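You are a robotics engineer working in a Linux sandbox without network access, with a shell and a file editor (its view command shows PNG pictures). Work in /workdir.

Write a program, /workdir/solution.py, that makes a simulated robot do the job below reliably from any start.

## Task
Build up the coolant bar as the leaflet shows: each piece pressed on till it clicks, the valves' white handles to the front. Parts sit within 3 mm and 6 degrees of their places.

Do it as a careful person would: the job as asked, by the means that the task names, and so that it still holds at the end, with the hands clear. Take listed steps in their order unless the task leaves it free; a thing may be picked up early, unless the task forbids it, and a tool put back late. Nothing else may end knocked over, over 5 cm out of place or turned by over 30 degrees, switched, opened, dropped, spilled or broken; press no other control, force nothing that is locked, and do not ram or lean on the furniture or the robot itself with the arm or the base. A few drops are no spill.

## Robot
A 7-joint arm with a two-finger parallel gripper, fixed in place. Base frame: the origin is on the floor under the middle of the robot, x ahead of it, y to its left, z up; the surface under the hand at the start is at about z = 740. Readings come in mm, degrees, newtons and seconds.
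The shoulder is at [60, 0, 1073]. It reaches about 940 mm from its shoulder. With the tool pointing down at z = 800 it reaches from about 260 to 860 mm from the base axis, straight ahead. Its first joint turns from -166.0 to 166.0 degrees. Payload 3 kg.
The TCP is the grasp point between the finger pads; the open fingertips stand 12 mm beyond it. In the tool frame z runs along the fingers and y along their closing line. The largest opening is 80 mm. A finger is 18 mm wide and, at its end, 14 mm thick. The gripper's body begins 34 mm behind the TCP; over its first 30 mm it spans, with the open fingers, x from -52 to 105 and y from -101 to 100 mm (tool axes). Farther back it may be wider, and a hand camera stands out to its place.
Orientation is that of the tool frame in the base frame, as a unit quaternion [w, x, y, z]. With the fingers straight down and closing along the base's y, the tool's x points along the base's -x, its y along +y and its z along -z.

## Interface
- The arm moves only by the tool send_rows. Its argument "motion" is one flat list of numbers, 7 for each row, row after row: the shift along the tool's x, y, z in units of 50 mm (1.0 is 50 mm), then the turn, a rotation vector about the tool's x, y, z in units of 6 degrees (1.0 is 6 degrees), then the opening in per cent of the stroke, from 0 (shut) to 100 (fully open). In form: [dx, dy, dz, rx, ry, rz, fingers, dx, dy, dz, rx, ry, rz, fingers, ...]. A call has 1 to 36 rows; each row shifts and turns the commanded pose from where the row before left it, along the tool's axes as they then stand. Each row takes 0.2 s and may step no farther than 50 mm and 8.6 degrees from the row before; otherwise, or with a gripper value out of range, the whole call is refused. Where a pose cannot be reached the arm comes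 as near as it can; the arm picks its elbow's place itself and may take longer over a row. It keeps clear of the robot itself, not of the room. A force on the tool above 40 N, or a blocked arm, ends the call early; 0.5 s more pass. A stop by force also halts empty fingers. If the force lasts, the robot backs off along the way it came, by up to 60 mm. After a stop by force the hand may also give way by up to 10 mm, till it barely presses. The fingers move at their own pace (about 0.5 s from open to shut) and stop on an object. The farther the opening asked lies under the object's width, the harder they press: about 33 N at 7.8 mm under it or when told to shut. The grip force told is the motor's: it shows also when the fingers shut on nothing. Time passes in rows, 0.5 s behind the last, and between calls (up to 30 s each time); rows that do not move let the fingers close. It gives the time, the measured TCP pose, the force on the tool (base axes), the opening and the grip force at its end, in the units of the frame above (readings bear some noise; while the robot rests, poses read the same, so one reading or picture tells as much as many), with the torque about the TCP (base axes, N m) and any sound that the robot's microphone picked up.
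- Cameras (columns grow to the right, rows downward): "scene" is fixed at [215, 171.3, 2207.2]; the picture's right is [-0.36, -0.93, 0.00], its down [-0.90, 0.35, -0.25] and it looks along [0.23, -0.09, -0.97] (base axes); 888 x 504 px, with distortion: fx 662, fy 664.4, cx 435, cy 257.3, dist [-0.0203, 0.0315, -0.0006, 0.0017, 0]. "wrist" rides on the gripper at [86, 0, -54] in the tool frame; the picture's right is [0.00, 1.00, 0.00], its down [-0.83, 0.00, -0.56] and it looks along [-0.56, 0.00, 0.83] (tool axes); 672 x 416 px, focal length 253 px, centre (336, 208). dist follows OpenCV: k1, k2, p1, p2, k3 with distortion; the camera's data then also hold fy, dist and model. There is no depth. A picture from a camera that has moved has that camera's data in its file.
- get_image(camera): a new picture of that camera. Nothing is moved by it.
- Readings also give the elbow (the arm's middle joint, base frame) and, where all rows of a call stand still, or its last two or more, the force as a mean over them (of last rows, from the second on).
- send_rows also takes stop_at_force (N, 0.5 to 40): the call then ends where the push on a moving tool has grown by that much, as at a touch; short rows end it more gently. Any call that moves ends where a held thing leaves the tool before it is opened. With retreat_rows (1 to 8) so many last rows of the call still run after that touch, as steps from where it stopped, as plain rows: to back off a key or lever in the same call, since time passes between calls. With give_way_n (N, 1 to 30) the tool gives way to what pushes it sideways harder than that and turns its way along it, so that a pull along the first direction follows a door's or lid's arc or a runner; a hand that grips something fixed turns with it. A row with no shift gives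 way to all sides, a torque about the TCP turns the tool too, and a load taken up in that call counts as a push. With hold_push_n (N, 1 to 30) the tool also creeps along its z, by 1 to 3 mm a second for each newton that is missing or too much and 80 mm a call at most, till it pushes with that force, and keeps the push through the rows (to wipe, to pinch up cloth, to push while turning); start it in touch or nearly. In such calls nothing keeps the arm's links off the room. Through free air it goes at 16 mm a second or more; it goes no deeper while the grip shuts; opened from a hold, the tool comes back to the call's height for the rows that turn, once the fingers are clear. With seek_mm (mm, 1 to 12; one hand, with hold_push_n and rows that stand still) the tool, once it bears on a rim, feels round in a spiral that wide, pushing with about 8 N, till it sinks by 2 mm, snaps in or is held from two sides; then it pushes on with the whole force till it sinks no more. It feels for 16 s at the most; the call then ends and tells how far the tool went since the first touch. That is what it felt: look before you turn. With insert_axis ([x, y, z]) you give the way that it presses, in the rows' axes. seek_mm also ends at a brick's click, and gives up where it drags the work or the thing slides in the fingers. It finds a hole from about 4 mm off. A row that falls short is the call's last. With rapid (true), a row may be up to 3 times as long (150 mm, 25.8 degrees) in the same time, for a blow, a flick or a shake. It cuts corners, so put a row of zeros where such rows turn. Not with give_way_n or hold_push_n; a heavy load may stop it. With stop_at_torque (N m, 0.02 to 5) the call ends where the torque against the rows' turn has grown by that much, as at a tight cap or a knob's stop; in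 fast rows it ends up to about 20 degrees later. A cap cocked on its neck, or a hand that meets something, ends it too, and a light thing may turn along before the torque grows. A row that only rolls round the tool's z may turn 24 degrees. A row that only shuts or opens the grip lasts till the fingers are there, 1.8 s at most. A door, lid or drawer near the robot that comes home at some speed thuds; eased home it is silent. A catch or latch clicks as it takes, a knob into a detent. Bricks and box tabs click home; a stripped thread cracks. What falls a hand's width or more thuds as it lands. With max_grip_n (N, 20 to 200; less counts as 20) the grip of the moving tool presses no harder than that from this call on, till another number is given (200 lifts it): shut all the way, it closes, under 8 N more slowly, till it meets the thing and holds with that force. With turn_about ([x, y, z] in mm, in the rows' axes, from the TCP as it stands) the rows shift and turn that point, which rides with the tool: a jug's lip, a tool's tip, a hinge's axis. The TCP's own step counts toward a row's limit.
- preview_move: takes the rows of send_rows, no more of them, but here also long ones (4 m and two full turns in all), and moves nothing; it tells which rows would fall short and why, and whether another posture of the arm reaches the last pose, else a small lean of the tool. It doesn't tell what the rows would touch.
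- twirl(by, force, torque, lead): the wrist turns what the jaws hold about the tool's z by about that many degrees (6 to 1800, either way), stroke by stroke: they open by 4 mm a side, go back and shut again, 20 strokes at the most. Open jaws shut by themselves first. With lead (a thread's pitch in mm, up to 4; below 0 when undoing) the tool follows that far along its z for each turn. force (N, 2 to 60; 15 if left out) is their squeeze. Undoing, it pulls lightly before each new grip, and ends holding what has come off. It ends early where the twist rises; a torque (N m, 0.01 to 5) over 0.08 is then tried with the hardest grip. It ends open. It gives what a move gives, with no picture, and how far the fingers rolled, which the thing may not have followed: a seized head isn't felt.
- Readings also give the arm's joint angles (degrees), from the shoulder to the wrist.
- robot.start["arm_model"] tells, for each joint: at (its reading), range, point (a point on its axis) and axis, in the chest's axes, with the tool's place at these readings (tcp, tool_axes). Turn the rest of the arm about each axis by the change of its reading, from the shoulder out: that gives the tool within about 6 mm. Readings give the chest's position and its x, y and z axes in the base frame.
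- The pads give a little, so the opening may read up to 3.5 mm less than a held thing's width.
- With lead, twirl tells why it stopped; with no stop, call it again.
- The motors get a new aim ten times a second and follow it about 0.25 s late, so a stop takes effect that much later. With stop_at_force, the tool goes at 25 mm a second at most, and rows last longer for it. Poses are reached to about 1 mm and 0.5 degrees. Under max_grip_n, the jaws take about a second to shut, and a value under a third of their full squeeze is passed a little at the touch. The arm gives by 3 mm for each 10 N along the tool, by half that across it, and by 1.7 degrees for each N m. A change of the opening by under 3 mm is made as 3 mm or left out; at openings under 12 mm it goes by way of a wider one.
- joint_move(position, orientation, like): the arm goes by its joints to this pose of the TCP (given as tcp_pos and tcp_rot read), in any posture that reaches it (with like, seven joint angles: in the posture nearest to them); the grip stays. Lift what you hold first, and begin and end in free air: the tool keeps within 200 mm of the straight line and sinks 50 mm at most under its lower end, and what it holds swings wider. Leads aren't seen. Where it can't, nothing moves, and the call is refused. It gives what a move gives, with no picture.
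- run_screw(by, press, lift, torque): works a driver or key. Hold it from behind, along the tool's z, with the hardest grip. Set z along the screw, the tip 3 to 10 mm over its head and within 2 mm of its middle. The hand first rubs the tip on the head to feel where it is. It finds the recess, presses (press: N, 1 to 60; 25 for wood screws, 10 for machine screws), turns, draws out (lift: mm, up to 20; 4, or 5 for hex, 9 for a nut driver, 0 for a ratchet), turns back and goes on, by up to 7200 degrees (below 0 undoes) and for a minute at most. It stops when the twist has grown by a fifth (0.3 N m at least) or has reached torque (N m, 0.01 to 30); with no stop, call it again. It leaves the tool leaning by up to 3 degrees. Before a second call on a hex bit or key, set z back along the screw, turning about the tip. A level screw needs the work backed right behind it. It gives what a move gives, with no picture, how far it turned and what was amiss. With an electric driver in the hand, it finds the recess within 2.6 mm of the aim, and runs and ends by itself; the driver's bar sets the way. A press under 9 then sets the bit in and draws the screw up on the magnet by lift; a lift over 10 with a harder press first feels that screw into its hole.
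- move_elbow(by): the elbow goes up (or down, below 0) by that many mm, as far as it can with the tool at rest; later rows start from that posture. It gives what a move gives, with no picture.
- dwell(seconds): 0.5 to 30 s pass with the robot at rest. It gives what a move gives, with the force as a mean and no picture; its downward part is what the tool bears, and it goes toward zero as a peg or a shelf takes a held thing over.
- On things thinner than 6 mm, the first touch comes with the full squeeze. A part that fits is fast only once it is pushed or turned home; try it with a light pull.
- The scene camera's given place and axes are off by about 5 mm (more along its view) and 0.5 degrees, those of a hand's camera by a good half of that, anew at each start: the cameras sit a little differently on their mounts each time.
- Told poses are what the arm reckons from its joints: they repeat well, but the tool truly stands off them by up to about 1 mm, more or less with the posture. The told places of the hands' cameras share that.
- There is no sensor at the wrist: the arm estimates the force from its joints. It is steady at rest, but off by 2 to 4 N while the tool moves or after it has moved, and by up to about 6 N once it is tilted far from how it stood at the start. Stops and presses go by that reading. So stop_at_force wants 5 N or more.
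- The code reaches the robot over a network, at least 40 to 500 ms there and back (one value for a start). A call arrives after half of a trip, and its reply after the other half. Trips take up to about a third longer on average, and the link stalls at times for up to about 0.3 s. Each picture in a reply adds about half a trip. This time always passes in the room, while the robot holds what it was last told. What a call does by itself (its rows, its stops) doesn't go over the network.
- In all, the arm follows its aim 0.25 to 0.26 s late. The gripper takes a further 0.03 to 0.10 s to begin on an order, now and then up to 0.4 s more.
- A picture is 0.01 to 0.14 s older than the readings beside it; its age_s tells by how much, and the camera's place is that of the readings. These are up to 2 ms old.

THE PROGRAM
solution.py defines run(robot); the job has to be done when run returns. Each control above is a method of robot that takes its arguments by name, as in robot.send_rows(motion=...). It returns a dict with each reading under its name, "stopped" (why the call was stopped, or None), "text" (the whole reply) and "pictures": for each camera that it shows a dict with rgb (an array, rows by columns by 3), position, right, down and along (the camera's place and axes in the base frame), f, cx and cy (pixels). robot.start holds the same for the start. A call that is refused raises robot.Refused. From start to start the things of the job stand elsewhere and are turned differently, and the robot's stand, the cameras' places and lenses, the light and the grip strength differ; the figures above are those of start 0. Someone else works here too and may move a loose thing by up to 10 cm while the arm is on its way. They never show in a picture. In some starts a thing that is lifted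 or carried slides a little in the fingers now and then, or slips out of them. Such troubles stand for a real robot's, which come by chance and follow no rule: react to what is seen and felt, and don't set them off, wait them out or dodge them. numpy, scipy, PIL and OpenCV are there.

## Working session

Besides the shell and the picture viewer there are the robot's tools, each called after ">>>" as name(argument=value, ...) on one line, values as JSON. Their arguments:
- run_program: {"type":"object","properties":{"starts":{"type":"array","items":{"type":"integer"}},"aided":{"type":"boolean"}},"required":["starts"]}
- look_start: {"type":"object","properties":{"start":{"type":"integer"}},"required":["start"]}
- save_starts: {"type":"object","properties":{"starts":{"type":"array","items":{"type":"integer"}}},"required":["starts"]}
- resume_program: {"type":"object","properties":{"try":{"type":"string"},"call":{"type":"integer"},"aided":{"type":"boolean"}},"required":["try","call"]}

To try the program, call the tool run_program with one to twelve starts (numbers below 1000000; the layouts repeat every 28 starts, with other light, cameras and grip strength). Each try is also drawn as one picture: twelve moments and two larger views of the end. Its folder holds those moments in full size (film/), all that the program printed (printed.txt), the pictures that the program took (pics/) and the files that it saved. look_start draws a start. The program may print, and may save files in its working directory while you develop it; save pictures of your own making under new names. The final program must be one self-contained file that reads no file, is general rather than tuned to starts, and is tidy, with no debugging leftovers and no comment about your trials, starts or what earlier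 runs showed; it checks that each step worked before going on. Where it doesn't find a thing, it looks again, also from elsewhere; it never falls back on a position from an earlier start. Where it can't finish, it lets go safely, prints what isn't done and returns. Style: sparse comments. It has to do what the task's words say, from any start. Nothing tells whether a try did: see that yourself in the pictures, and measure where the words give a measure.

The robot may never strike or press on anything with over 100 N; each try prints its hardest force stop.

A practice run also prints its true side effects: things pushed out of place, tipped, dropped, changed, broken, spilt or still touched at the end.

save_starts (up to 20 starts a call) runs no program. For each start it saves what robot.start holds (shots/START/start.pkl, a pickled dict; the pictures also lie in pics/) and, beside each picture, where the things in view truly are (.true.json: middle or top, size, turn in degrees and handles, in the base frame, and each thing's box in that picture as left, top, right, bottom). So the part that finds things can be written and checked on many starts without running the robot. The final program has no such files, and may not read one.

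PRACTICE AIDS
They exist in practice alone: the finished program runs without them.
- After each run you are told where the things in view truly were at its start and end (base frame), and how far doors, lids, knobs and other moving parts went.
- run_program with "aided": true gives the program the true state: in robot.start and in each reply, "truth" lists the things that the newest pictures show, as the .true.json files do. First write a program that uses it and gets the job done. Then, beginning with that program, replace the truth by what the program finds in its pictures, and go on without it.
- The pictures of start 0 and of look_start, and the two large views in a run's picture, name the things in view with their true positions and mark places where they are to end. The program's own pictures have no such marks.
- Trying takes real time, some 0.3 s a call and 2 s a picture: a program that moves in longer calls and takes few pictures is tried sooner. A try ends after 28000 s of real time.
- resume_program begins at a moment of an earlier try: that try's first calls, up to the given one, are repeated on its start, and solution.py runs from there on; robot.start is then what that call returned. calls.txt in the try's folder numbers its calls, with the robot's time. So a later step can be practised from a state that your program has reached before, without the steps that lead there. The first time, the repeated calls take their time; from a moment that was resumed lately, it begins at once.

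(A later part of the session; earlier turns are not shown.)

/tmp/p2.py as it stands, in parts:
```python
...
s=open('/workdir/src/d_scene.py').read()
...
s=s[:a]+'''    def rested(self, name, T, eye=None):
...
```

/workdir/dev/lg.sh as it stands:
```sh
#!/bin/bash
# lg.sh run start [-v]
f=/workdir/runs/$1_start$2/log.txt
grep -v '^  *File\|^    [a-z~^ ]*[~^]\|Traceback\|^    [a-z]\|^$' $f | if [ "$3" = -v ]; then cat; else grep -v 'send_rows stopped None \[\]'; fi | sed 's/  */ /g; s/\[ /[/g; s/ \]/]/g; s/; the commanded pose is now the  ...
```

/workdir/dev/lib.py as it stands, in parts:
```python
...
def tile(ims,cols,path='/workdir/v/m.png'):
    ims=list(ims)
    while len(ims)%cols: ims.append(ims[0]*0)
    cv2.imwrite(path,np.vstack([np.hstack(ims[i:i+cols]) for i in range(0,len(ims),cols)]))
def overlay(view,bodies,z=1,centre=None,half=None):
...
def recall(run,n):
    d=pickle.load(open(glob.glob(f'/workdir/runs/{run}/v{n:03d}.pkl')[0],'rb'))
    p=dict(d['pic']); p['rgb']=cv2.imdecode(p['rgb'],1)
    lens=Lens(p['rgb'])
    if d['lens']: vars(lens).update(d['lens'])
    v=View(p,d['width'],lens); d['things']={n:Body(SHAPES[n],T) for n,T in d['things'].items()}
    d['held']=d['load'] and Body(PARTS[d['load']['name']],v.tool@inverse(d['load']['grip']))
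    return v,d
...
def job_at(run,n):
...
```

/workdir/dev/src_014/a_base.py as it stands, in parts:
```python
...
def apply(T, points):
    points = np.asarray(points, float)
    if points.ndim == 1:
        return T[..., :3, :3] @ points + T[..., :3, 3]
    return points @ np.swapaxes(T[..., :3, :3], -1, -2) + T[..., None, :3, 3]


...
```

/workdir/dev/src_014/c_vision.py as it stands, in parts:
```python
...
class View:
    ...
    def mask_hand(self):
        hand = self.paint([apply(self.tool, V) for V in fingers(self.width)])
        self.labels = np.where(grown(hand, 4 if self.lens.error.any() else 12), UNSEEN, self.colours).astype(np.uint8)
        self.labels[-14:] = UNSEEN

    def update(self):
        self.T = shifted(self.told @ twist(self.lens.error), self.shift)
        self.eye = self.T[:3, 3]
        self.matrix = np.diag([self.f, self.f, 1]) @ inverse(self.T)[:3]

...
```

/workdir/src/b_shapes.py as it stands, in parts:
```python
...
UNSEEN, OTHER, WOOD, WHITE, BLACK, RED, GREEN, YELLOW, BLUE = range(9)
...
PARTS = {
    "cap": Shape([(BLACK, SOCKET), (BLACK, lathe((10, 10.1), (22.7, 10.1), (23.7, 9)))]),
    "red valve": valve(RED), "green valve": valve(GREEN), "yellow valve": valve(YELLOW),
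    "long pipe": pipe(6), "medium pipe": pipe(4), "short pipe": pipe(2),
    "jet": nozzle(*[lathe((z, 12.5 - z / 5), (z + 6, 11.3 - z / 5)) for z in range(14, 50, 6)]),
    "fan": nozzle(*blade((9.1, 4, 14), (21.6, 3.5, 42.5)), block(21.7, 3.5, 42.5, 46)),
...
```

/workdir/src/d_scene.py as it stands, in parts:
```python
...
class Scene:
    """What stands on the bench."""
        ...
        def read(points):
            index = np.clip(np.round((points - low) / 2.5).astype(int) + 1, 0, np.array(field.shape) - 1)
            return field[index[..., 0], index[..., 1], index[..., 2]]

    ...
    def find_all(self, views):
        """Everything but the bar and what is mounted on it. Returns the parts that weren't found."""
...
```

>>> run_program(starts=[35,36,37,38,39,30,32,42], aided=true)

```text
start 35: the program ran to its end; ended at 1191 s after 835 calls; force stops 0; side effects: none; picture: runs/021_start35/film.png
truly, at the start (base frame, mm): blanking cap middle [367.0, 725.0, 752.0], turned 81.0 degrees; red valve middle [88.0, 791.0, 781.0], turned -22.0 degrees; green valve middle [127.0, 689.0, 781.0], turned -34.0 degrees; yellow valve middle [160.0, 762.0, 781.0], turned -10.0 degrees; long jointed pipe middle [702.0, 412.0, 823.0], turned -47.0 degrees; short jointed pipe middle [734.0, 263.0, 753.0], turned -55.0 degrees; medium jointed pipe middle [542.0, 529.0, 753.0], turned 108.0 degrees; jet nozzle middle [632.0, 570.0, 749.0], turned 26.0 degrees; fan nozzle middle [503.0, 297.0, 750.0], turned -76.0 degrees; rose nozzle middle [812.0, 354.0, 755.0], turned 64.0 degrees; pipe board middle [673.0, 385.0, 751.0], turned -47.0 degrees
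truly, at the end (base frame, mm): blanking cap middle [362.0, 620.0, 803.0], turned -3.0 degrees; red valve middle [311.0, 661.0, 819.0], turned -44.0 degrees; green valve middle [403.0, 569.0, 820.0], turned -43.0 degrees; yellow valve middle [449.0, 523.0, 819.0], turned -44.0 degrees; long jointed pipe middle [317.0, 666.0, 906.0], turned 76.0 degrees; short jointed pipe middle [408.0, 575.0, 864.0], turned -31.0 degrees; medium jointed pipe middle [454.0, 528.0, 885.0], turned -35.0 degrees; jet nozzle middle [317.0, 666.0, 989.0], turned -55.0 degrees; fan nozzle middle [408.0, 575.0, 902.0], turned 135.0 degrees; rose nozzle middle [454.0, 528.0, 941.0], turned -172.0 degrees
Trying again: a move was stopped: stopped in row 6: the held thing left the tool; the commanded pose is now the measured one.
The coolant bar is built.
t 1191.2 mounted 10

start 36: the program ran to its end; ended at 1280 s after 805 calls; force stops 0; side effects: none; picture: runs/021_start36/film.png
truly, at the start (base frame, mm): blanking cap middle [325.0, 803.0, 752.0], turned -67.0 degrees; red valve middle [374.0, 743.0, 764.0], turned 35.0 degrees; green valve middle [283.0, 551.0, 750.0], turned -38.0 degrees; yellow valve middle [376.0, 691.0, 781.0], turned -52.0 degrees; long jointed pipe middle [848.0, 292.0, 823.0], turned -44.0 degrees; short jointed pipe middle [805.0, 257.0, 765.0], turned -167.0 degrees; medium jointed pipe middle [593.0, 274.0, 753.0], turned -39.0 degrees; jet nozzle middle [612.0, 444.0, 749.0], turned 122.0 degrees; fan nozzle middle [491.0, 369.0, 750.0], turned -153.0 degrees; rose nozzle middle [787.0, 153.0, 756.0], turned -50.0 degrees; valve board middle [330.0, 712.0, 751.0], turned -64.0 degrees
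truly, at the end (base frame, mm): blanking cap middle [504.0, 479.0, 803.0], turned -164.0 degrees; red valve middle [452.0, 519.0, 819.0], turned -45.0 degrees; green valve middle [544.0, 427.0, 819.0], turned -45.0 degrees; yellow valve middle [590.0, 381.0, 819.0], turned -45.0 degrees; long jointed pipe middle [458.0, 525.0, 906.0], turned 73.0 degrees; short jointed pipe middle [550.0, 433.0, 863.0], turned -85.0 degrees; medium jointed pipe middle [596.0, 387.0, 885.0], turned -59.0 degrees; jet nozzle middle [457.0, 525.0, 989.0], turned -36.0 degrees; fan nozzle middle [550.0, 433.0, 901.0], turned 135.0 degrees; rose nozzle middle [596.0, 387.0, 940.0], turned 151.0 degrees
The coolant bar is built.
t 1279.5 mounted 10

start 37: the program ran to its end; ended at 1368 s after 835 calls; force stops 0; side effects: none; picture: runs/021_start37/film.png
truly, at the start (base frame, mm): blanking cap middle [880.0, 311.0, 752.0], turned 122.0 degrees; red valve middle [694.0, 162.0, 781.0], turned -127.0 degrees; green valve middle [563.0, 154.0, 761.0], turned -86.0 degrees; yellow valve middle [635.0, 103.0, 765.0], turned 163.0 degrees; long jointed pipe middle [759.0, -341.0, 823.0], turned -87.0 degrees; short jointed pipe middle [797.0, -485.0, 753.0], turned 14.0 degrees; medium jointed pipe middle [692.0, -203.0, 753.0], turned -119.0 degrees; jet nozzle middle [838.0, -240.0, 749.0], turned -62.0 degrees; fan nozzle middle [803.0, -119.0, 750.0], turned 88.0 degrees; rose nozzle middle [561.0, -439.0, 759.0], turned -80.0 degrees; valve board middle [645.0, 151.0, 751.0], turned -127.0 degrees
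truly, at the end (base frame, mm): blanking cap middle [745.0, -17.0, 803.0], turned 98.0 degrees; red valve middle [737.0, 47.0, 819.0], turned -88.0 degrees; green valve middle [737.0, -82.0, 820.0], turned -91.0 degrees; yellow valve middle [737.0, -148.0, 819.0], turned -89.0 degrees; long jointed pipe middle [746.0, 47.0, 906.0], turned -89.0 degrees; short jointed pipe middle [745.0, -82.0, 864.0], turned -132.0 degrees; medium jointed pipe middle [745.0, -148.0, 885.0], turned -48.0 degrees; jet nozzle middle [746.0, 46.0, 990.0], turned -121.0 degrees; fan nozzle middle [745.0, -82.0, 902.0], turned 90.0 degrees; rose nozzle middle [745.0, -148.0, 941.0], turned 134.0 degrees; valve board middle [645.0, 151.0, 751.0], turned -127.0 degrees
Trying again: a move was stopped: the held thing left the tool; the commanded pose is now the measured one.
The coolant bar is built.
t 1367.8 mounted 10

start 38: the program ran to its end; ended at 1928 s after 1114 calls; force stops 2, the hardest at 52 N; side effects: none; picture: runs/021_start38/film.png
truly, at the start (base frame, mm): blanking cap middle [215.0, 786.0, 752.0], turned -96.0 degrees; red valve middle [215.0, 632.0, 765.0], turned -117.0 degrees; green valve middle [227.0, 526.0, 781.0], turned -54.0 degrees; yellow valve middle [283.0, 583.0, 781.0], turned -30.0 degrees; long jointed pipe middle [718.0, 279.0, 823.0], turned -45.0 degrees; short jointed pipe middle [539.0, 272.0, 753.0], turned -51.0 degrees; medium jointed pipe middle [561.0, 312.0, 757.0], turned -150.0 degrees; jet nozzle middle [827.0, 201.0, 749.0], turned -154.0 degrees; fan nozzle middle [772.0, 151.0, 750.0], turned -155.0 degrees; rose nozzle middle [626.0, 166.0, 759.0], turned 99.0 degrees; valve board middle [232.0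, 586.0, 751.0], turned -42.0 degrees
truly, at the end (base frame, mm): blanking cap middle [433.0, 479.0, 803.0], turned 23.0 degrees; red valve middle [382.0, 519.0, 819.0], turned -45.0 degrees; green valve middle [463.0, 430.0, 819.0], turned -138.0 degrees; yellow valve middle [521.0, 379.0, 820.0], turned -42.0 degrees; long jointed pipe middle [718.0, 279.0, 823.0], turned -45.0 degrees; short jointed pipe middle [352.0, 375.0, 753.0], turned -61.0 degrees; medium jointed pipe middle [443.0, 402.0, 875.0], turned 88.0 degrees; jet nozzle middle [827.0, 201.0, 749.0], turned -154.0 degrees; fan nozzle middle [772.0, 151.0, 750.0], turned -155.0 degrees; rose nozzle middle [626.0, 166.0, 759.0], turned 99.0 degrees; valve board middle [232.0, 586.0, 751.0], turned -42.0 degrees
Trying again: the arm fell short.
Trying again: the arm fell short.
Trying again: the short pipe did not click.
Trying again: the green valve is not on its ball.
Trying again: a move was stopped: stopped in row 4: the force on the tool passed its limit at 52 N (the readings are from after the stop); the commanded pose is now the measured one.
Trying again: the arm fell short.
Trying again: the arm fell short.
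Trying again: the arm fell short.
Trying again: the green valve is not on its ball.
Trying again: the green valve is not on its ball.
Trying again: the arm fell short.
Trying again: the arm fell short.
Trying again: a move was stopped: the force on the tool passed its limit at 42 N (the readings are from after the stop); the commanded pose is now the measured one.
Trying again: the green valve is not on its ball.
Not done: the green valve is not on, the long pipe is not on, the medium pipe is not on, the short pipe is not on, the jet is not on, the fan is not on, the rose is not on, the green valve's stack is unchecked.
t 1928.1 mounted 3

start 39: the program ran to its end; ended at 1220 s after 873 calls; force stops 0; side effects: none; picture: runs/021_start39/film.png
truly, at the start (base frame, mm): blanking cap middle [329.0, 588.0, 752.0], turned 149.0 degrees; red valve middle [349.0, 806.0, 781.0], turned -64.0 degrees; green valve middle [267.0, 697.0, 757.0], turned -116.0 degrees; yellow valve middle [384.0, 737.0, 781.0], turned -52.0 degrees; long jointed pipe middle [725.0, 288.0, 823.0], turned -47.0 degrees; short jointed pipe middle [629.0, 186.0, 753.0], turned 96.0 degrees; medium jointed pipe middle [552.0, 582.0, 753.0], turned -35.0 degrees; jet nozzle middle [630.0, 366.0, 754.0], turned 44.0 degrees; fan nozzle middle [851.0, 237.0, 750.0], turned -138.0 degrees; rose nozzle middle [771.0, 103.0, 759.0], turned 16.0 degrees; pipe board middle [696.0, 261.0, 751.0], turned -47.0 degrees
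truly, at the end (base frame, mm): blanking cap middle [504.0, 550.0, 803.0], turned 42.0 degrees; red valve middle [452.0, 590.0, 819.0], turned -45.0 degrees; green valve middle [544.0, 498.0, 820.0], turned -43.0 degrees; yellow valve middle [590.0, 452.0, 819.0], turned -45.0 degrees; long jointed pipe middle [459.0, 595.0, 906.0], turned 148.0 degrees; short jointed pipe middle [550.0, 504.0, 863.0], turned -165.0 degrees; medium jointed pipe middle [596.0, 458.0, 885.0], turned -109.0 degrees; jet nozzle middle [459.0, 595.0, 989.0], turned -104.0 degrees; fan nozzle middle [550.0, 504.0, 902.0], turned 135.0 degrees; rose nozzle middle [597.0, 458.0, 941.0], turned -170.0 degrees
Trying again: a move was stopped: the held thing left the tool; the commanded pose is now the measured one.
The coolant bar is built.
t 1220.2 mounted 10

start 30: the program ran to its end; ended at 1032 s after 681 calls; force stops 0; side effects: none; picture: runs/021_start30/film.png
truly, at the start (base frame, mm): blanking cap middle [129.0, 658.0, 752.0], turned 90.0 degrees; red valve middle [276.0, 837.0, 781.0], turned -66.0 degrees; green valve middle [199.0, 705.0, 755.0], turned -163.0 degrees; yellow valve middle [308.0, 766.0, 781.0], turned -54.0 degrees; long jointed pipe middle [643.0, 294.0, 823.0], turned -41.0 degrees; short jointed pipe middle [587.0, 407.0, 753.0], turned 30.0 degrees; medium jointed pipe middle [509.0, 334.0, 753.0], turned -67.0 degrees; jet nozzle middle [802.0, 206.0, 749.0], turned 26.0 degrees; fan nozzle middle [769.0, 335.0, 750.0], turned 70.0 degrees; rose nozzle middle [513.0, 217.0, 755.0], turned 135.0 degrees; pipe board middle [617.0, 264.0, 751.0], turned -41.0 degrees
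truly, at the end (base frame, mm): blanking cap middle [398.0, 514.0, 803.0], turned 29.0 degrees; red valve middle [346.0, 555.0, 819.0], turned -44.0 degrees; green valve middle [438.0, 462.0, 819.0], turned -43.0 degrees; yellow valve middle [484.0, 417.0, 819.0], turned -45.0 degrees; long jointed pipe middle [351.0, 560.0, 906.0], turned 48.0 degrees; short jointed pipe middle [444.0, 468.0, 863.0], turned -89.0 degrees; medium jointed pipe middle [490.0, 423.0, 885.0], turned 32.0 degrees; jet nozzle middle [351.0, 560.0, 989.0], turned -164.0 degrees; fan nozzle middle [443.0, 468.0, 902.0], turned 134.0 degrees; rose nozzle middle [490.0, 424.0, 941.0], turned -29.0 degrees; pipe board middle [617.0, 264.0, 751.0], turned -41.0 degrees; leaflet middle [651.0, 607.0, 873.0], turned -42.0 degrees
The coolant bar is built.
t 1031.9 mounted 10

start 32: the program ran to its end; ended at 1121 s after 759 calls; force stops 0; side effects: none; picture: runs/021_start32/film.png
truly, at the start (base frame, mm): blanking cap middle [303.0, 841.0, 752.0], turned 125.0 degrees; red valve middle [357.0, 728.0, 781.0], turned -41.0 degrees; green valve middle [214.0, 596.0, 750.0], turned -161.0 degrees; yellow valve middle [416.0, 677.0, 781.0], turned -29.0 degrees; long jointed pipe middle [798.0, 282.0, 823.0], turned -54.0 degrees; short jointed pipe middle [726.0, 442.0, 753.0], turned -31.0 degrees; medium jointed pipe middle [507.0, 363.0, 753.0], turned 113.0 degrees; jet nozzle middle [656.0, 177.0, 749.0], turned 67.0 degrees; fan nozzle middle [491.0, 428.0, 750.0], turned -124.0 degrees; rose nozzle middle [626.0, 396.0, 759.0], turned -13.0 degrees
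truly, at the end (base frame, mm): blanking cap middle [468.0, 514.0, 803.0], turned 93.0 degrees; red valve middle [417.0, 555.0, 819.0], turned -46.0 degrees; green valve middle [509.0, 463.0, 819.0], turned -45.0 degrees; yellow valve middle [555.0, 417.0, 819.0], turned -46.0 degrees; long jointed pipe middle [423.0, 560.0, 906.0], turned 120.0 degrees; short jointed pipe middle [514.0, 469.0, 863.0], turned -156.0 degrees; medium jointed pipe middle [561.0, 422.0, 885.0], turned -81.0 degrees; jet nozzle middle [423.0, 560.0, 989.0], turned -9.0 degrees; fan nozzle middle [514.0, 469.0, 901.0], turned 134.0 degrees; rose nozzle middle [561.0, 422.0, 940.0], turned -152.0 degrees
The coolant bar is built.
t 1120.5 mounted 10

start 42: the program ran to its end; ended at 1672 s after 1122 calls; force stops 2, the hardest at 41 N; side effects: none; picture: runs/021_start42/film.png
truly, at the start (base frame, mm): blanking cap middle [401.0, 570.0, 764.0], turned -16.0 degrees; red valve middle [328.0, 663.0, 781.0], turned -17.0 degrees; green valve middle [375.0, 514.0, 754.0], turned -31.0 degrees; yellow valve middle [403.0, 641.0, 781.0], turned -5.0 degrees; long jointed pipe middle [800.0, 229.0, 823.0], turned -19.0 degrees; short jointed pipe middle [751.0, 417.0, 753.0], turned -63.0 degrees; medium jointed pipe middle [625.0, 226.0, 753.0], turned -12.0 degrees; jet nozzle middle [622.0, 469.0, 749.0], turned 114.0 degrees; fan nozzle middle [665.0, 227.0, 752.0], turned 19.0 degrees; rose nozzle middle [545.0, 299.0, 759.0], turned 8.0 degrees
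truly, at the end (base frame, mm): blanking cap middle [539.0, 444.0, 803.0], turned -90.0 degrees; red valve middle [488.0, 484.0, 819.0], turned -45.0 degrees; green valve middle [579.0, 392.0, 819.0], turned -47.0 degrees; yellow valve middle [625.0, 346.0, 819.0], turned -46.0 degrees; long jointed pipe middle [493.0, 490.0, 906.0], turned -11.0 degrees; short jointed pipe middle [585.0, 398.0, 863.0], turned -4.0 degrees; medium jointed pipe middle [631.0, 352.0, 885.0], turned -86.0 degrees; jet nozzle middle [493.0, 490.0, 989.0], turned -50.0 degrees; fan nozzle middle [584.0, 398.0, 902.0], turned 132.0 degrees; rose nozzle middle [630.0, 351.0, 940.0], turned -31.0 degrees
Trying again: a move was stopped: stopped in row 2: the force on the tool passed its limit at 40 N (the readings are from after the stop); the commanded pose is now the measured one.
Trying again: the arm fell short.
Trying again: a move was stopped: the held thing left the tool; the commanded pose is now the measured one.
Trying again: a move was stopped: the held thing left the tool; the commanded pose is now the measured one.
Trying again: the long pipe did not click.
The coolant bar is built.
t 1671.4 mounted 10
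```

```bash
cd /workdir && dev/lg.sh 021 38 | grep -v 'fit_stack.*\] $' | sed -n '/take yellow valve/,$p' | sed -n '8,110p' | cut -c1-230
```

```text
 453 c259 anchor -> [0.2 0.2 0.3]
 457 c263 press tilt 2 dir [0. 0.] q [44 29 -4 117 3 32 23] idle [-1.4 0. 1.2]
 469 c274 send_rows stopped None ['heard: snap'] [0.1 0.2 -0.2] [-4.4, 0.3, 17.2] 22.0
 470 c275 press -> True rot [0.1 -0.2 -0.2]
 470 c276 fit_stack -> v47 n1 sh[79] shift[0.4 0.1 0.3] yel top[-0.2 -0.5] lean[-0.2 -0.7] yaw-5 r0.2 m1.4 err [-0.3 -0. 0.] tilt 0.7/1 yaw -2
 472 c278 fit_stack -> v48 n1 sh[75] shift[0.5 0.2 0.1] yel top[0.4 0.3] lean[0.5 0.4] yaw-0 r0.2 m0.3 err [0.6 0.6 -0.8] tilt 0.6/0 yaw -1
 477 c281 true_up 7
 489 c290 fit_stack -> v50 n2 sh[85] shift[0.2 0.1 0.1] yel top[-0.1 -0.2] lean[-0.1 -0.2] yaw1 r0.4 m0.3 err [0.4 0.5 -0.7] tilt 0.3/0 yaw 0
 489 c290 plan -> short pipe c11.9(1.2,1.7) lean98 z27 w25/36 tilt9 1s
 489 c290 take short pipe
 501 c298 watch -> v52 err [7.9 55.8 0.5] tilt 101.8/90
 501 c298 plan -> short pipe c9.8(0.9,1.9) lean98 z27 w25/36 tilt9 1s
 509 c304 close_on -> w 24.6 F [0.8 0.5 1.9]
 511 c305 mount 
 523 c312 in_hand -> v53 moved [-0.4 -0.3 -0.2] [0.1 1.9 -0.8] err [-60.4 161.3 170.2] tilt 2.1/90
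 524 c313 send_rows stopped None ['heard: snap'] [473.6 428.9 896.5] [-2.3, 2.5, 28.5] 24.6
 524 c313 mount TROUBLE the arm fell short
 524 c313 recover 
 524 c313 withdraw 
 526 c314 send_rows stopped None ['heard: pop'] [471.7 428.7 916.9] [0.4, 3.1, -2.1] 24.5
 526 c314 withdraw TROUBLE the arm fell short
 526 c314 recover TROUBLE the arm fell short
 526 c314 recover 
 526 c314 withdraw 
 528 c315 park 
 537 c321 in_hand -> v54 moved [-0. 0. 0.] [-0. -0. 0.] err [-95.4 -0.5 59.7] tilt 89.9/90
 546 c326 survey 
 581 c352 survey -> v60 eye [-0.5 1.1 0.4 -4.8 14.5 -6.8] missing [] 15s
 581 c352 plan -> short pipe c5.8(1.4,0.8) lean-68 z50 w19/30 tilt23 2s
 581 c352 plan -> medium pipe c5.3(1.5,0.8) lean-60 z32 w25/36 tilt30 4s
 581 c352 plan -> short pipe c5.9(1.4,0.8) lean-68 z50 w19/30 tilt23 4s
 581 c352 take short pipe
 614 c359 watch -> v62 err [0.1 0.6 -0.4] tilt 90.0/90
 614 c359 plan -> short pipe c3.5(1.2,0.8) lean-60 z52 w19/30 tilt30 2s
 624 c365 close_on -> w 17.4 F [-0.3 0.6 0.8]
 626 c366 mount 
 635 c372 in_hand -> v63 moved [-0.3 0.2 -0.6] [-0.4 0.9 0.7] err [-0.5 -0.2 -0.6] tilt 1.2/1
 637 c374 in_hand -> v64 moved [0.1 -0.1 -0.1] [-0.1 0.6 0.2] err [-0. -0.3 -0.9] tilt 1.1/1
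 637 c374 anchor -> [-0.1 -0.3 0.4]
 641 c378 press tilt 62 dir [-0.8 0.4] q [-3 49 42 94 24 76 -127] idle [1.2 0.2 -0.4]
 651 c387 press -> False rot [0.3 0.4 -0.]
 655 c391 press tilt 62 dir [-0.8 0.4] q [-3 50 42 95 25 76 -127] idle [0.8 -1. -0.9]
 665 c400 press -> False rot [-0.2 -0.3 0.4]
 669 c404 press tilt 62 dir [-0.8 0.4] q [-3 50 42 94 24 76 -127] idle [0.9 -0.2 0.]
 679 c413 press -> False rot [-0.1 -0.1 0.4]
 679 c413 mount TROUBLE the short pipe did not click
 679 c413 recover 
 679 c413 withdraw 
 681 c414 park 
 690 c420 in_hand -> v65 moved [0.1 -0.1 0.2] [-0.1 -0.3 0.2] err [-0.2 0.1 0.9] tilt 90.1/89
 698 c425 survey 
 738 c452 survey -> v71 eye [-0.5 1.1 0.4 -4.8 14.5 -6.8] missing [] 14s
 738 c452 true_up 6
 764 c461 fit_stack -> v73 n2 sh[12] shift[0.1 0.1 0.1] gre top[5.5 -42.] lean[7. -53.7] yaw-102 r-0.9 m32.1 err [-52.3 110.9 42.4] tilt 70.8/90
 764 c461 true_up TROUBLE the green valve is not on its ball
 764 c461 recover 
 764 c461 withdraw 
 764 c461 survey 
 801 c486 survey -> v79 eye [-0.5 1.1 0.4 -4.8 14.5 -6.8] missing [] 20s
 801 c486 true_up 6
 801 c486 plan -> green valve c8.3(0.9,2.3) lean68 z31 w22/33 tilt23 2s
 801 c486 plan -> short pipe c4.9(1.1,0.8) lean-68 z30 w25/36 tilt23 3s
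 801 c486 plan -> green valve c8.3(0.9,2.3) lean68 z31 w22/33 tilt23 2s
 801 c486 take green valve
 835 c493 watch -> v81 err [0.4 0.1 -0.8] tilt 90.5/90
 835 c493 plan -> green valve c6.1(0.8,2.3) lean68 z31 w22/33 tilt23 1s
 844 c499 close_on -> w 21.4 F [-1.2 3. 1.5]
 846 c500 mount 
 856 c507 in_hand -> v82 moved [-0. 0. 0.] [-0. -0. 0.] err [-0.7 -0.2 0.1] tilt 0.2/1 yaw -0
 859 c509 in_hand -> v83 moved [-0. 0. 0.] [0. -0. 0.] err [-0.4 -0. 0.6] tilt 0.2/1 yaw 1
 859 c509 anchor -> [0.1 -0.1 0.1]
 862 c511 press tilt 67 dir [0.8 0.5] q [54 27 -4 130 -154 46 -9] idle [0.5 4.1 -0.8]
 872 c520 send_rows stopped None ['heard: snap'] [0.3 0.3 0.4] [2.0, 2.9, 11.5] 21.4
 873 c521 press -> True rot [-0.2 0.1 -0.1]
 873 c522 fit_stack -> v84 n1 sh[47] shift[0.1 -0.1 0.] gre top[-0.7 -0.3] lean[-0.9 -0.4] yaw-0 r0.0 m0.6 err [0. -0.3 -0.1] tilt 1.0/0 yaw 0
 874 c524 fit_stack -> v85 n1 sh[51] shift[0. -0.1 -0.] gre top[0.1 0.] lean[0.2 0.] yaw-0 r0.0 m0.1 err [-0.5 0.5 -1.1] tilt 0.2/1 yaw 0
 879 c527 true_up 6
 895 c539 fit_stack -> v87 n2 sh[59] shift[0.3 0. 0.3] gre top[19. 16.5] lean[24.3 21.1] yaw-4 r2.2 m18.0 err [-0.7 0.5 -1.] tilt 34.1/31
 895 c539 trim green valve
 895 c539 plan -> green valve c1.7(0.4,0.4) lean-15 z53 w19/30 tilt20 4s
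 907 c543 send_rows stopped stopped in row 4: the force on the tool passed its limit at 52 N (the readings are from after the stop) [] [542.8 434.2 932.9] [0.5, 0.2, 3.5] 29.5
 907 c543 trim TROUBLE a move was stopped: stopped in row 4: the force on the tool passed its limit at 52 N (the readings are from after the stop)
 907 c543 true_up TROUBLE a move was stopped: stopped in row 4: the force on the tool passed its limit at 52 N (the readings are from after the stop)
 907 c543 recover 
 907 c543 withdraw 
 907 c543 survey 
 979 c593 survey -> v100 eye [-0.5 1.1 0.4 -4.8 14.5 -6.8] missing ['medium pipe'] 25s
 979 c593 true_up 6
 1006 c602 fit_stack -> v102 n2 sh[55] shift[0.4 0.3 0.1] gre top[19.2 9.5] lean[24.5 12.2] yaw-3 r2.3 m15.3 err [-1.7 -2.1 -0.9] tilt 28.5/28 yaw -0
 1006 c602 trim green valve
 1006 c602 plan -> green valve c1.6(0.5,0.5) lean0 z53 w19/30 tilt29 4s
 1018 c606 trim TROUBLE the arm fell short
 1018 c606 true_up TROUBLE the arm fell short
 1018 c606 recover 
 1018 c606 withdraw 
 1018 c606 survey 
 1094 c656 survey -> v115 eye [-0.5 1.1 0.4 -4.8 14.5 -6.8] missing ['medium pipe'] 27s
 1094 c656 true_up 6
 1123 c665 fit_stack -> v117 n2 sh[55] shift[0.4 0.2 -0.3] gre top[1. 27.8] lean[1.3 35.6] yaw2 r3.8 m19.9 err [-0.5 -0.7 -0.4] tilt 38.4/35
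 1123 c665 trim green valve
 1123 c665 plan -> green valve c1.2(0.6,0.6) lean-15 z31 w22/33 tilt23 3s
 1133 c668 joint_move stopped None ['heard: pop'] [525.3 472.8 925.5] [-1.0, -0.3, 0.4] 33.5
 1136 c670 trim TROUBLE the arm fell short
```

View /workdir/runs/021_start38/film.png

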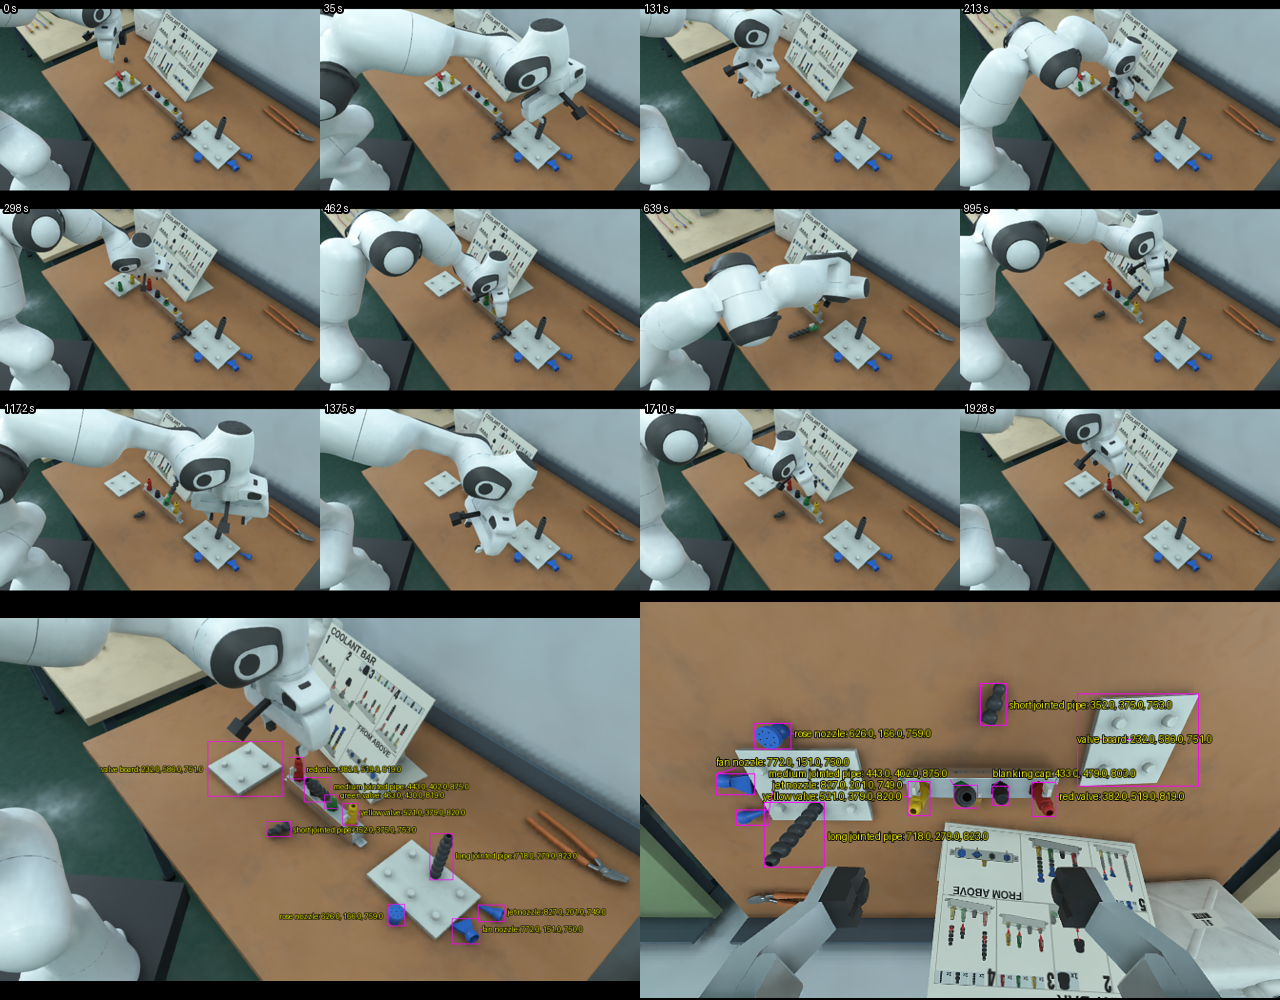

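```bash
cd /workdir && dev/lg.sh 021 38 | grep -E 'survey|relocate|plan -> (short|medium)' | head -12 | cut -c1-200; cat > dev/t_p.py <<'EOF'
exec(open('/workdir/dev/lib.py').read())
run=sys.argv[1]; v,d=recall(run,int(sys.argv[2])); B=[d['things'][n] for n in ('short pipe','medium pipe')]
for b in B: print(b.middle,b.T[:3,2]*100)
for k,t in d['truth'].items():
    if 'pipe' in k: print(k,t['centre'],t['yaw'],t['tilt'])
ims=[]
for n in map(int,sys.argv[3:]):
    w,_=recall(run,n); w.lens.error=v.lens.error; w.update(); c=(B[0].middle+B[1].middle)/2
    h=int(85*w.f/np.linalg.norm(w.eye-c)); im=overlay(w,B,4,c,h); ims.append(cv2.resize(im,(300,300),interpolation=cv2.INTER_AREA))
tile(ims,4)
EOF
python3 dev/t_p.py 021_start38 51 2 3 4 5 6 7 8 9 10 11 51 52
```

```text
 0 c0 first_survey 
 86 c44 survey 
 147 c69 survey -> v18 eye [-0.5 1.1 0.4 -4.8 14.5 -6.8] missing ['medium pipe'] 63s
 147 c69 plan -> short pipe c13.2(1.1,2.0) lean98 z27 w25/31 tilt15 1s
 489 c290 plan -> short pipe c11.9(1.2,1.7) lean98 z27 w25/36 tilt9 1s
 501 c298 plan -> short pipe c9.8(0.9,1.9) lean98 z27 w25/36 tilt9 1s
 546 c326 survey 
 581 c352 survey -> v60 eye [-0.5 1.1 0.4 -4.8 14.5 -6.8] missing [] 15s
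 581 c352 plan -> short pipe c5.8(1.4,0.8) lean-68 z50 w19/30 tilt23 2s
 581 c352 plan -> medium pipe c5.3(1.5,0.8) lean-60 z32 w25/36 tilt30 4s
 581 c352 plan -> short pipe c5.9(1.4,0.8) lean-68 z50 w19/30 tilt23 4s
 614 c359 plan -> short pipe c3.5(1.2,0.8) lean-60 z52 w19/30 tilt30 2sTraceback (most recent call last):
  File "/workdir/dev/t_p.py", line 2, in <module>
    run=sys.argv[1]; v,d=recall(run,int(sys.argv[2])); B=[d['things'][n] for n in ('short pipe','medium pipe')]
                                                          ~~~~~~~~~~~^^^
KeyError: 'medium pipe'
```

View /workdir/v/m.png

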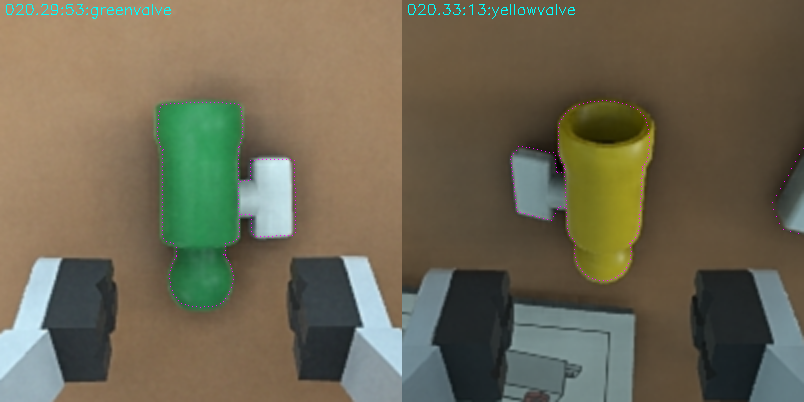

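```bash
cd /workdir && sed -i "s/for n in ('short pipe','medium pipe')\]/for n in ('short pipe','medium pipe') if n in d['things']]/; s/(B\[0\].middle+B\[1\].middle)/(B[0].middle+B[-1].middle)/" dev/t_p.py; python3 dev/t_p.py 021_start38 51 2 3 4 5 6 7 8 9 10 11 51 52
```

```text
[547.2 327.9 753.5] [-63.6  74.4 -20.4]
long jointed pipe [718.0, 279.0, 823.0] -45.0 0
short jointed pipe [539.0, 272.0, 753.0] -51.0 90
medium jointed pipe [561.0, 312.0, 757.0] -150.0 101
pipe board [689.0, 251.0, 751.0] -45.0 0
```

View /workdir/v/m.png

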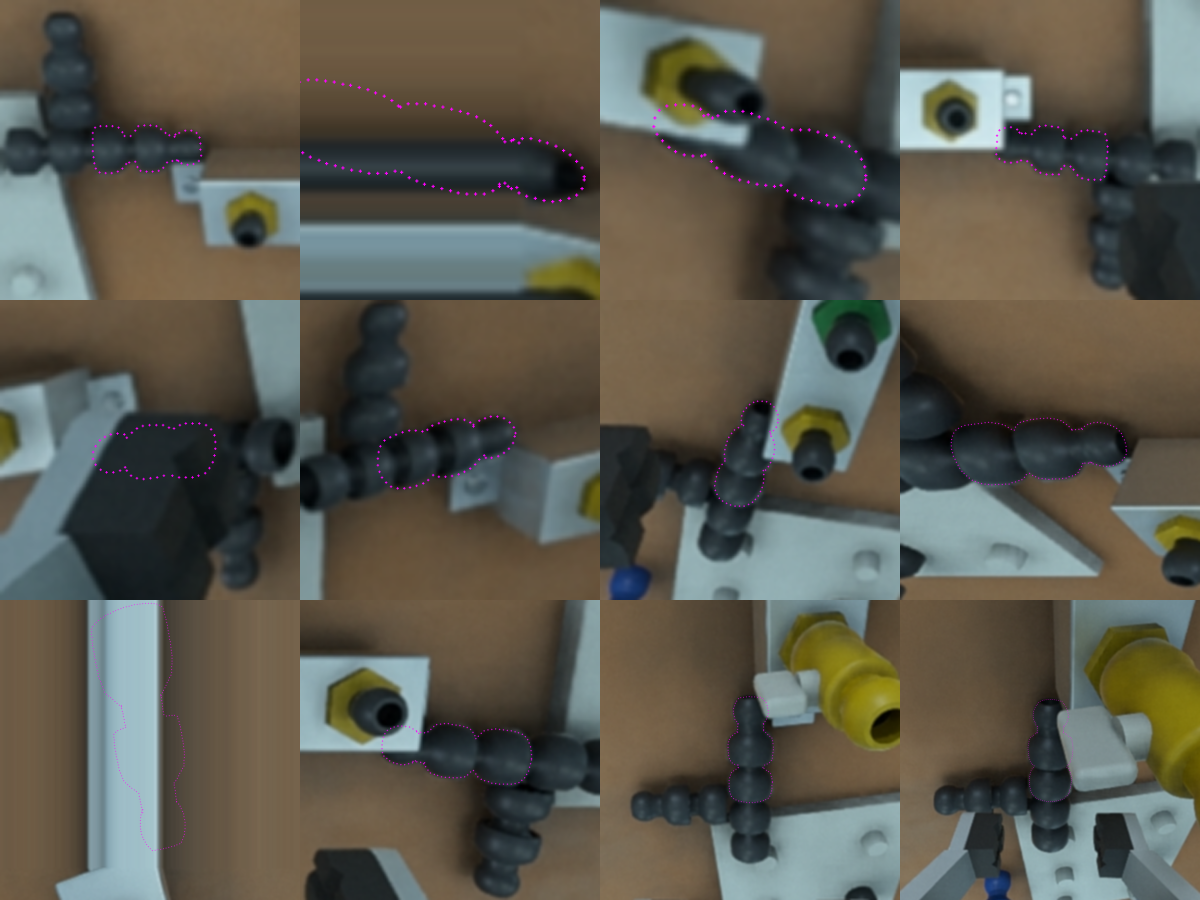

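```bash
cd /workdir && cat > dev/t_s.py <<'EOF'
exec(open('/workdir/dev/lib.py').read())
run=sys.argv[1]; a,b=map(int,sys.argv[2:4]); j,v,d=job_at(run,b+1)
views=[]
for n in range(a,b+1):
    w,_=recall(run,n); w.lens.error=v.lens.error; w.update(); w.mask_hand(); views.append(w)
sc=j.scene; _r=Scene.refine; _p=Scene.pixels; _g=Scene.guesses; _f=Scene.find_parts; on=[False]
def refine(s,name,body,views,others):
    T=body.T; r=_r(s,name,body,views,others)
    if on[0]: print('   ',name,'from',apply(T,body.shape.middle),T[:3,2]*100,'to',body.middle,body.T[:3,2]*100,'share %.2f'%r,end=' ')
    return r
def pixels(s,*a):
    r=_p(s,*a)
    if on[0]: print(r[0])
    return r
def fp(s,names,views,near=None,propped=False):
    on[0]=PARTS[names[0]].colour==BLACK
    if on[0]: print(names,near,propped)
    _f(s,names,views,near,propped)
    if on[0]: print('=>',{n:s.things[n].middle for n in names if n in s.things})
Scene.refine,Scene.pixels,Scene.find_parts=refine,pixels,fp
print(sc.find_all(views))
EOF
OMP_NUM_THREADS=1 python3 dev/t_s.py 021_start38 2 11 | grep -v '^    cap\|^    long'
```

```text
['cap', 'long pipe', 'medium pipe', 'short pipe'] None False
    medium pipe from [715.9 279.3 800.9] [  0.   0. 100.] to [717.7 279.7 801. ] [ -0.3   0.1 100. ] share 0.84 [3986.  584.]
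    medium pipe from [555.9 283.3 752.6] [86.6 50.   0. ] to [557.7 284.  752.7] [85.4 52.1 -0.4] share 0.25 [11512.  2211.]
    medium pipe from [571.9 303.3 752.6] [ 70.7 -70.7   0. ] to [570.2 303.7 755.6] [ 68.7 -72.4   5.4] share 0.24 [11608.  1100.]
    medium pipe from [563.9 311.3 752.6] [-70.7  70.7   0. ] to [560.8 312.2 757.8] [-64.4  74.1 -19. ] share 0.70 [12685.   920.]
    medium pipe from [543.9 275.3 752.6] [-70.7 -70.7   0. ] to [541.8 272.8 751.9] [-68.9 -71.8 -10. ] share 0.23 [10962.  2136.]
    medium pipe from [551.9 307.3 752.6] [ 25.9 -96.6   0. ] to [552.8 307.7 752.5] [ 29.  -95.5  -5.5] share 0.22 [9813. 2114.]
    medium pipe from [1063.9  167.3  800.9] [  0.   0. 100.] to [1061.7  167.5  802.7] [-8.2  0.3 99.7] share 0.17 [1273.  267.]
    short pipe from [547.9 279.3 752.6] [-70.7 -70.7   0. ] to [548.6 280.2 752.1] [-73.2 -68.1   2.4] share 0.15 [8250.  323.]
    short pipe from [547.9 327.3 752.6] [-70.7  70.7   0. ] to [547.  328.1 753.7] [-63.7  74.4 -20.2] share 0.66 [6985.  414.]
    short pipe from [563.9 287.3 752.6] [-96.6 -25.9   0. ] to [562.4 284.9 749.4] [-92.  -38.9   4.2] share 0.15 [8254.  153.]
    short pipe from [559.9 287.3 752.6] [86.6 50.   0. ] to [556.1 285.9 752.7] [77.7 62.9 -0.5] share 0.36 [8518.  240.]
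    short pipe from [559.9 295.3 752.6] [-25.9 -96.6   0. ] to [555.8 295.6 755.1] [-17.4 -98.4  -2.8] share 0.14 [8179.  603.]
    short pipe from [559.9 311.3 767.4] [  0.   0. 100.] to [562.1 311.  767.4] [13.6 -9.4 98.6] share 0.14 [6585. 1980.]
    short pipe from [719.9 279.3 779.4] [  0.   0. 100.] to [717.8 279.7 779.6] [ -0.4   0.3 100. ] share 0.71 [2432.  372.]
=> {'cap': array([214.9, 786.4, 751.7]), 'long pipe': array([717.9, 279.6, 822.4]), 'medium pipe': array([560.8, 312.2, 757.8])}
['medium pipe'] [560.8 312.2 757.8] False
    medium pipe from [560.8 312.2 757.8] [-64.4  74.1 -19. ] to [560.8 312.2 757.8] [-64.3  74.2 -19. ] share 0.70 [12676.   915.]
    medium pipe from [555.9 283.3 752.6] [86.6 50.   0. ] to [557.7 284.  752.7] [85.4 52.1 -0.4] share 0.25 [11512.  2211.]
    medium pipe from [571.9 303.3 752.6] [ 70.7 -70.7   0. ] to [570.2 303.7 755.6] [ 68.7 -72.4   5.4] share 0.24 [11608.  1100.]
    medium pipe from [563.9 311.3 752.6] [-70.7  70.7   0. ] to [560.8 312.2 757.8] [-64.4  74.1 -19. ] share 0.70 [12685.   920.]
    medium pipe from [543.9 275.3 752.6] [-70.7 -70.7   0. ] to [541.8 272.8 751.9] [-68.9 -71.8 -10. ] share 0.23 [10962.  2136.]
    medium pipe from [551.9 307.3 752.6] [ 25.9 -96.6   0. ] to [552.8 307.7 752.5] [ 29.  -95.5  -5.5] share 0.22 [9813. 2114.]
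=> {'medium pipe': array([560.8, 312.2, 757.8])}
['short pipe'] None True
    short pipe from [543.9 275.3 752.6] [-70.7 -70.7   0. ] to [539.6 272.4 752.7] [-77.2 -63.5  -0.5] share 0.77 [7172.  349.]
    short pipe from [551.9 283.3 752.6] [70.7 70.7  0. ] to [556.  285.8 752.8] [77.7 63.  -0.3] share 0.59 [6139.  207.]
    short pipe from [555.9 279.3 752.6] [96.6 25.9  0. ] to [557.6 283.  750.1] [ 85.8  49.7 -13.3] share 0.49 [6058.  246.]
    short pipe from [543.9 275.3 752.6] [-96.6 -25.9   0. ] to [540.  272.7 752.5] [-86.5 -48.9  11.4] share 0.51 [7008.  448.]
    short pipe from [547.9 287.3 752.6] [25.9 96.6  0. ] to [550.6 287.9 751.1] [ 57.2  80.8 -14. ] share 0.29 [6129.  603.]
    short pipe from [1063.9  167.3  779. ] [ 35.4 -35.4 -86.6] to [1065.9  169.7  782.6] [ 13.9 -48.  -86.6] share 0.18 [821.  70.]
    short pipe from [1063.9  167.3  779. ] [-12.9 -48.3 -86.6] to [1067.6  168.9  779.2] [ -5.3 -63.1 -77.4] share 0.20 [853.  96.]
=> {'short pipe': array([539.6, 272.4, 752.7])}
[]
```

```bash
cd /workdir && dev/lg.sh 021 42 | grep -v 'fit_stack.*\] $' > /tmp/l.txt; grep -n 'TROUBLE' /tmp/l.txt | cut -c1-150; n=$(grep -n 'passed its limit' /tmp/l.txt | head -1 | cut -d: -f1); sed -n "$((n-10)),$((n+22))p" /tmp/l.txt | cut -c1-230; echo ...; n=$(grep -n 'did not click' /tmp/l.txt | head -1 | cut -d: -f1); sed -n "$((n-16)),$((n+14))p" /tmp/l.txt | cut -c1-230
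```

```text
34: 203 c109 press TROUBLE a move was stopped: stopped in row 2: the force on the tool passed its limit at 40 N (the readings are from after the stop)
35: 203 c109 mount TROUBLE a move was stopped: stopped in row 2: the force on the tool passed its limit at 40 N (the readings are from after the stop)
116: 441 c282 mount TROUBLE the arm fell short
122: 444 c284 park TROUBLE a move was stopped: the held thing left the tool
123: 444 c284 withdraw TROUBLE a move was stopped: the held thing left the tool
124: 444 c284 recover TROUBLE a move was stopped: the held thing left the tool
168: 736 c462 mount TROUBLE a move was stopped: the held thing left the tool
221: 1063 c686 mount TROUBLE the long pipe did not click
 148 c69 plan -> cap c2.2(0.5,0.5) lean0 z16 w25/36 tilt0 4s
 148 c69 take cap
 162 c75 watch -> v16 err [1.3 -1. -0.2] tilt 0.0/0
 162 c75 plan -> cap c0.0(0.3,0.5) lean0 z16 w25/36 tilt0 3s
 172 c81 close_on -> w 24.5 F [0.1 0.4 -0.2]
 174 c82 mount 
 180 c87 in_hand -> v17 moved [-0.3 0.1 0.2] [-0. -0. 0.] err [-1. -1.4 0.5] tilt 0.1/0
 181 c89 in_hand -> v18 moved [1.1 -0. 1.9] [-0. -0. 0.] err [-1.5 -2.8 1.9] tilt 0.2/0
 181 c89 anchor -> [0.1 0.2 0.1]
 185 c93 press tilt 0 dir [-0. 0.] q [48 38 -5 103 4 39 -5] idle [1.2 0.2 0.8]
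 203 c109 send_rows stopped stopped in row 2: the force on the tool passed its limit at 40 N (the readings are from after the stop) [] [1.1 1.4 0.1] [-1.9, -0.6, 2.3] 24.5
 203 c109 press TROUBLE a move was stopped: stopped in row 2: the force on the tool passed its limit at 40 N (the readings are from after the stop)
 203 c109 mount TROUBLE a move was stopped: stopped in row 2: the force on the tool passed its limit at 40 N (the readings are from after the stop)
 203 c109 recover 
 203 c109 withdraw 
 204 c110 park 
 206 c111 joint_move stopped None [] [-38.8 -45. 41.4] [1.6, 1.6, -0.3] 24.5
 207 c112 joint_move stopped None [] [-80.7 -89.6 35.1] [1.4, 1.1, -1.4] 24.5
 208 c113 joint_move stopped None [] [-123.7 -133.4 9.] [0.1, 0.2, 1.1] 24.5
 210 c114 dwell stopped None [] [-123.7 -133.4 9.] [0.0, 0.3, 1.2] 24.5
 210 c115 in_hand -> v19 moved [-0.4 -0. -1.5] [0. -0. 0.] err [0.2 0. -0.9] tilt 0.2/12
 213 c117 send_rows stopped stopped in row 5: the force on the tool changed by as much as was asked; the commanded pose now lies on the row's line, as far along as the tool got [] [-124. -133.5 -50.6] [1.2, -0.1, 1.0] 24.5
 218 c120 survey 
 221 c122 joint_move stopped None [] [-79. -175. 266.3] [0.0, 1.3, -1.0] 79.8
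 222 c123 dwell stopped None [] [-79.2 -174.8 266.2] [0.1, 1.1, -0.8] 79.8
 224 c125 joint_move stopped None [] [-331.9 73.5 266.8] [1.0, 0.8, 0.0] 79.8
 226 c126 dwell stopped None [] [-330. 72.4 267.] [0.4, 0.5, 0.2] 79.8
 228 c128 joint_move stopped None [] [-299.6 100.8 284.6] [0.2, 0.5, 0.4] 79.8
 229 c129 joint_move stopped None [] [-268.2 127.3 287.1] [-1.6, 0.0, 0.1] 79.8
 231 c130 joint_move stopped None [] [-233.5 152.9 285.2] [-0.9, -0.5, 0.1] 79.8
 233 c131 joint_move stopped None [] [-198.5 176.5 267.6] [-2.3, -0.1, 0.9] 79.8
 234 c132 dwell stopped None [] [-198.7 176.5 267.6] [-2.6, 0.1, 0.8] 79.8
 237 c134 joint_move stopped None [] [-71.1 73.5 210.7] [-1.0, 0.5, 1.0] 79.8
...
 966 c607 fit_stack -> v101 n2 sh[76 89] shift[-0.1 0.4 -0.6] yel top[-0.3 -0.3] lean[-0.4 -0.4] yaw-1 r0.5 m0.3 err [0.7 -0.1 0.2] tilt 0.5/0 yaw 0 | med top[-0.3 -0.5] lean[-0. -0.1] r-0.9 m0.4 err [0. -0.7 -1.3] tilt 0.1/0
 966 c607 plan -> long pipe c2.0(0.7,0.4) lean-7 z137 w19/30 tilt8 4s
 966 c607 take long pipe
 980 c615 watch -> v103 err [-0.3 0.2 -0.6] tilt 0.0/0
 980 c615 plan -> long pipe c-0.0(0.6,0.5) lean-7 z137 w19/30 tilt7 4s
 990 c621 close_on -> w 17.1 F [1.6 1. -1.]
 992 c622 mount 
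 998 c627 in_hand -> v104 moved [0.4 -0. 0.8] [0.1 -2.1 -0.] err [-0.1 -0.2 -0.2] tilt 2.0/1
 1001 c629 in_hand -> v105 moved [-0.1 -0. 0.1] [-0. 0.1 0.] err [-0.3 -0.9 -0.6] tilt 0.2/1
 1001 c629 anchor -> [-0.4 0.3 -0.3]
 1005 c633 press tilt 5 dir [0.1 -0.] q [50 22 -1 102 -5 54 68] idle [0. 1. -0.9]
 1009 c637 press -> False rot [-0.2 -0. -0.1]
 1013 c641 press tilt 5 dir [0.1 -0.] q [50 22 -1 102 -6 54 68] idle [0.2 1.3 -1.3]
 1037 c662 press -> False rot [-0.1 -0. 0.5]
 1040 c666 press tilt 5 dir [0.1 -0.] q [50 21 -1 102 -6 54 68] idle [0.6 0.6 -1.3]
 1063 c686 press -> False rot [0.1 0.1 -0.3]
 1063 c686 mount TROUBLE the long pipe did not click
 1063 c686 recover 
 1063 c686 withdraw 
 1065 c687 park 
 1070 c692 in_hand -> v106 moved [-0.2 0. -0.6] [0.7 -3.8 -0.] err [-0.1 -0.6 -0.6] tilt 1.7/2
 1078 c697 survey 
 1117 c724 survey -> v112 eye [-1.4 -4.4 -3.5 -10.3 -7.8 -11.6] missing [] 8s
 1117 c724 true_up 5
 1138 c734 fit_stack -> v114 n2 sh[77] shift[0.7 -0.1 -0.3] red top[-14.2 -2.5] lean[-18.2 -3.2] yaw-0 r1.5 m10.3 err [1.1 -0.1 -0.5] tilt 18.8/18 yaw -0
 1138 c734 trim red valve
 1138 c734 plan -> red valve c1.5(0.6,0.6) lean0 z31 w22/33 tilt19 4s
 1151 c740 anchor -> [0.1 0.1 0.2]
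 1157 c745 close_on -> w 22.0 F [2.4 3.4 0.3]
 1175 c758 fit_stack -> v117 n2 sh[85] shift[0. -0.3 0.4] red top[-0. -0.2] lean[-0. -0.3] yaw0 r1.5 m1.0 err [1. -0.4 -0.8] tilt 0.3/1 yaw 0
 1175 c758 trim red valve
```

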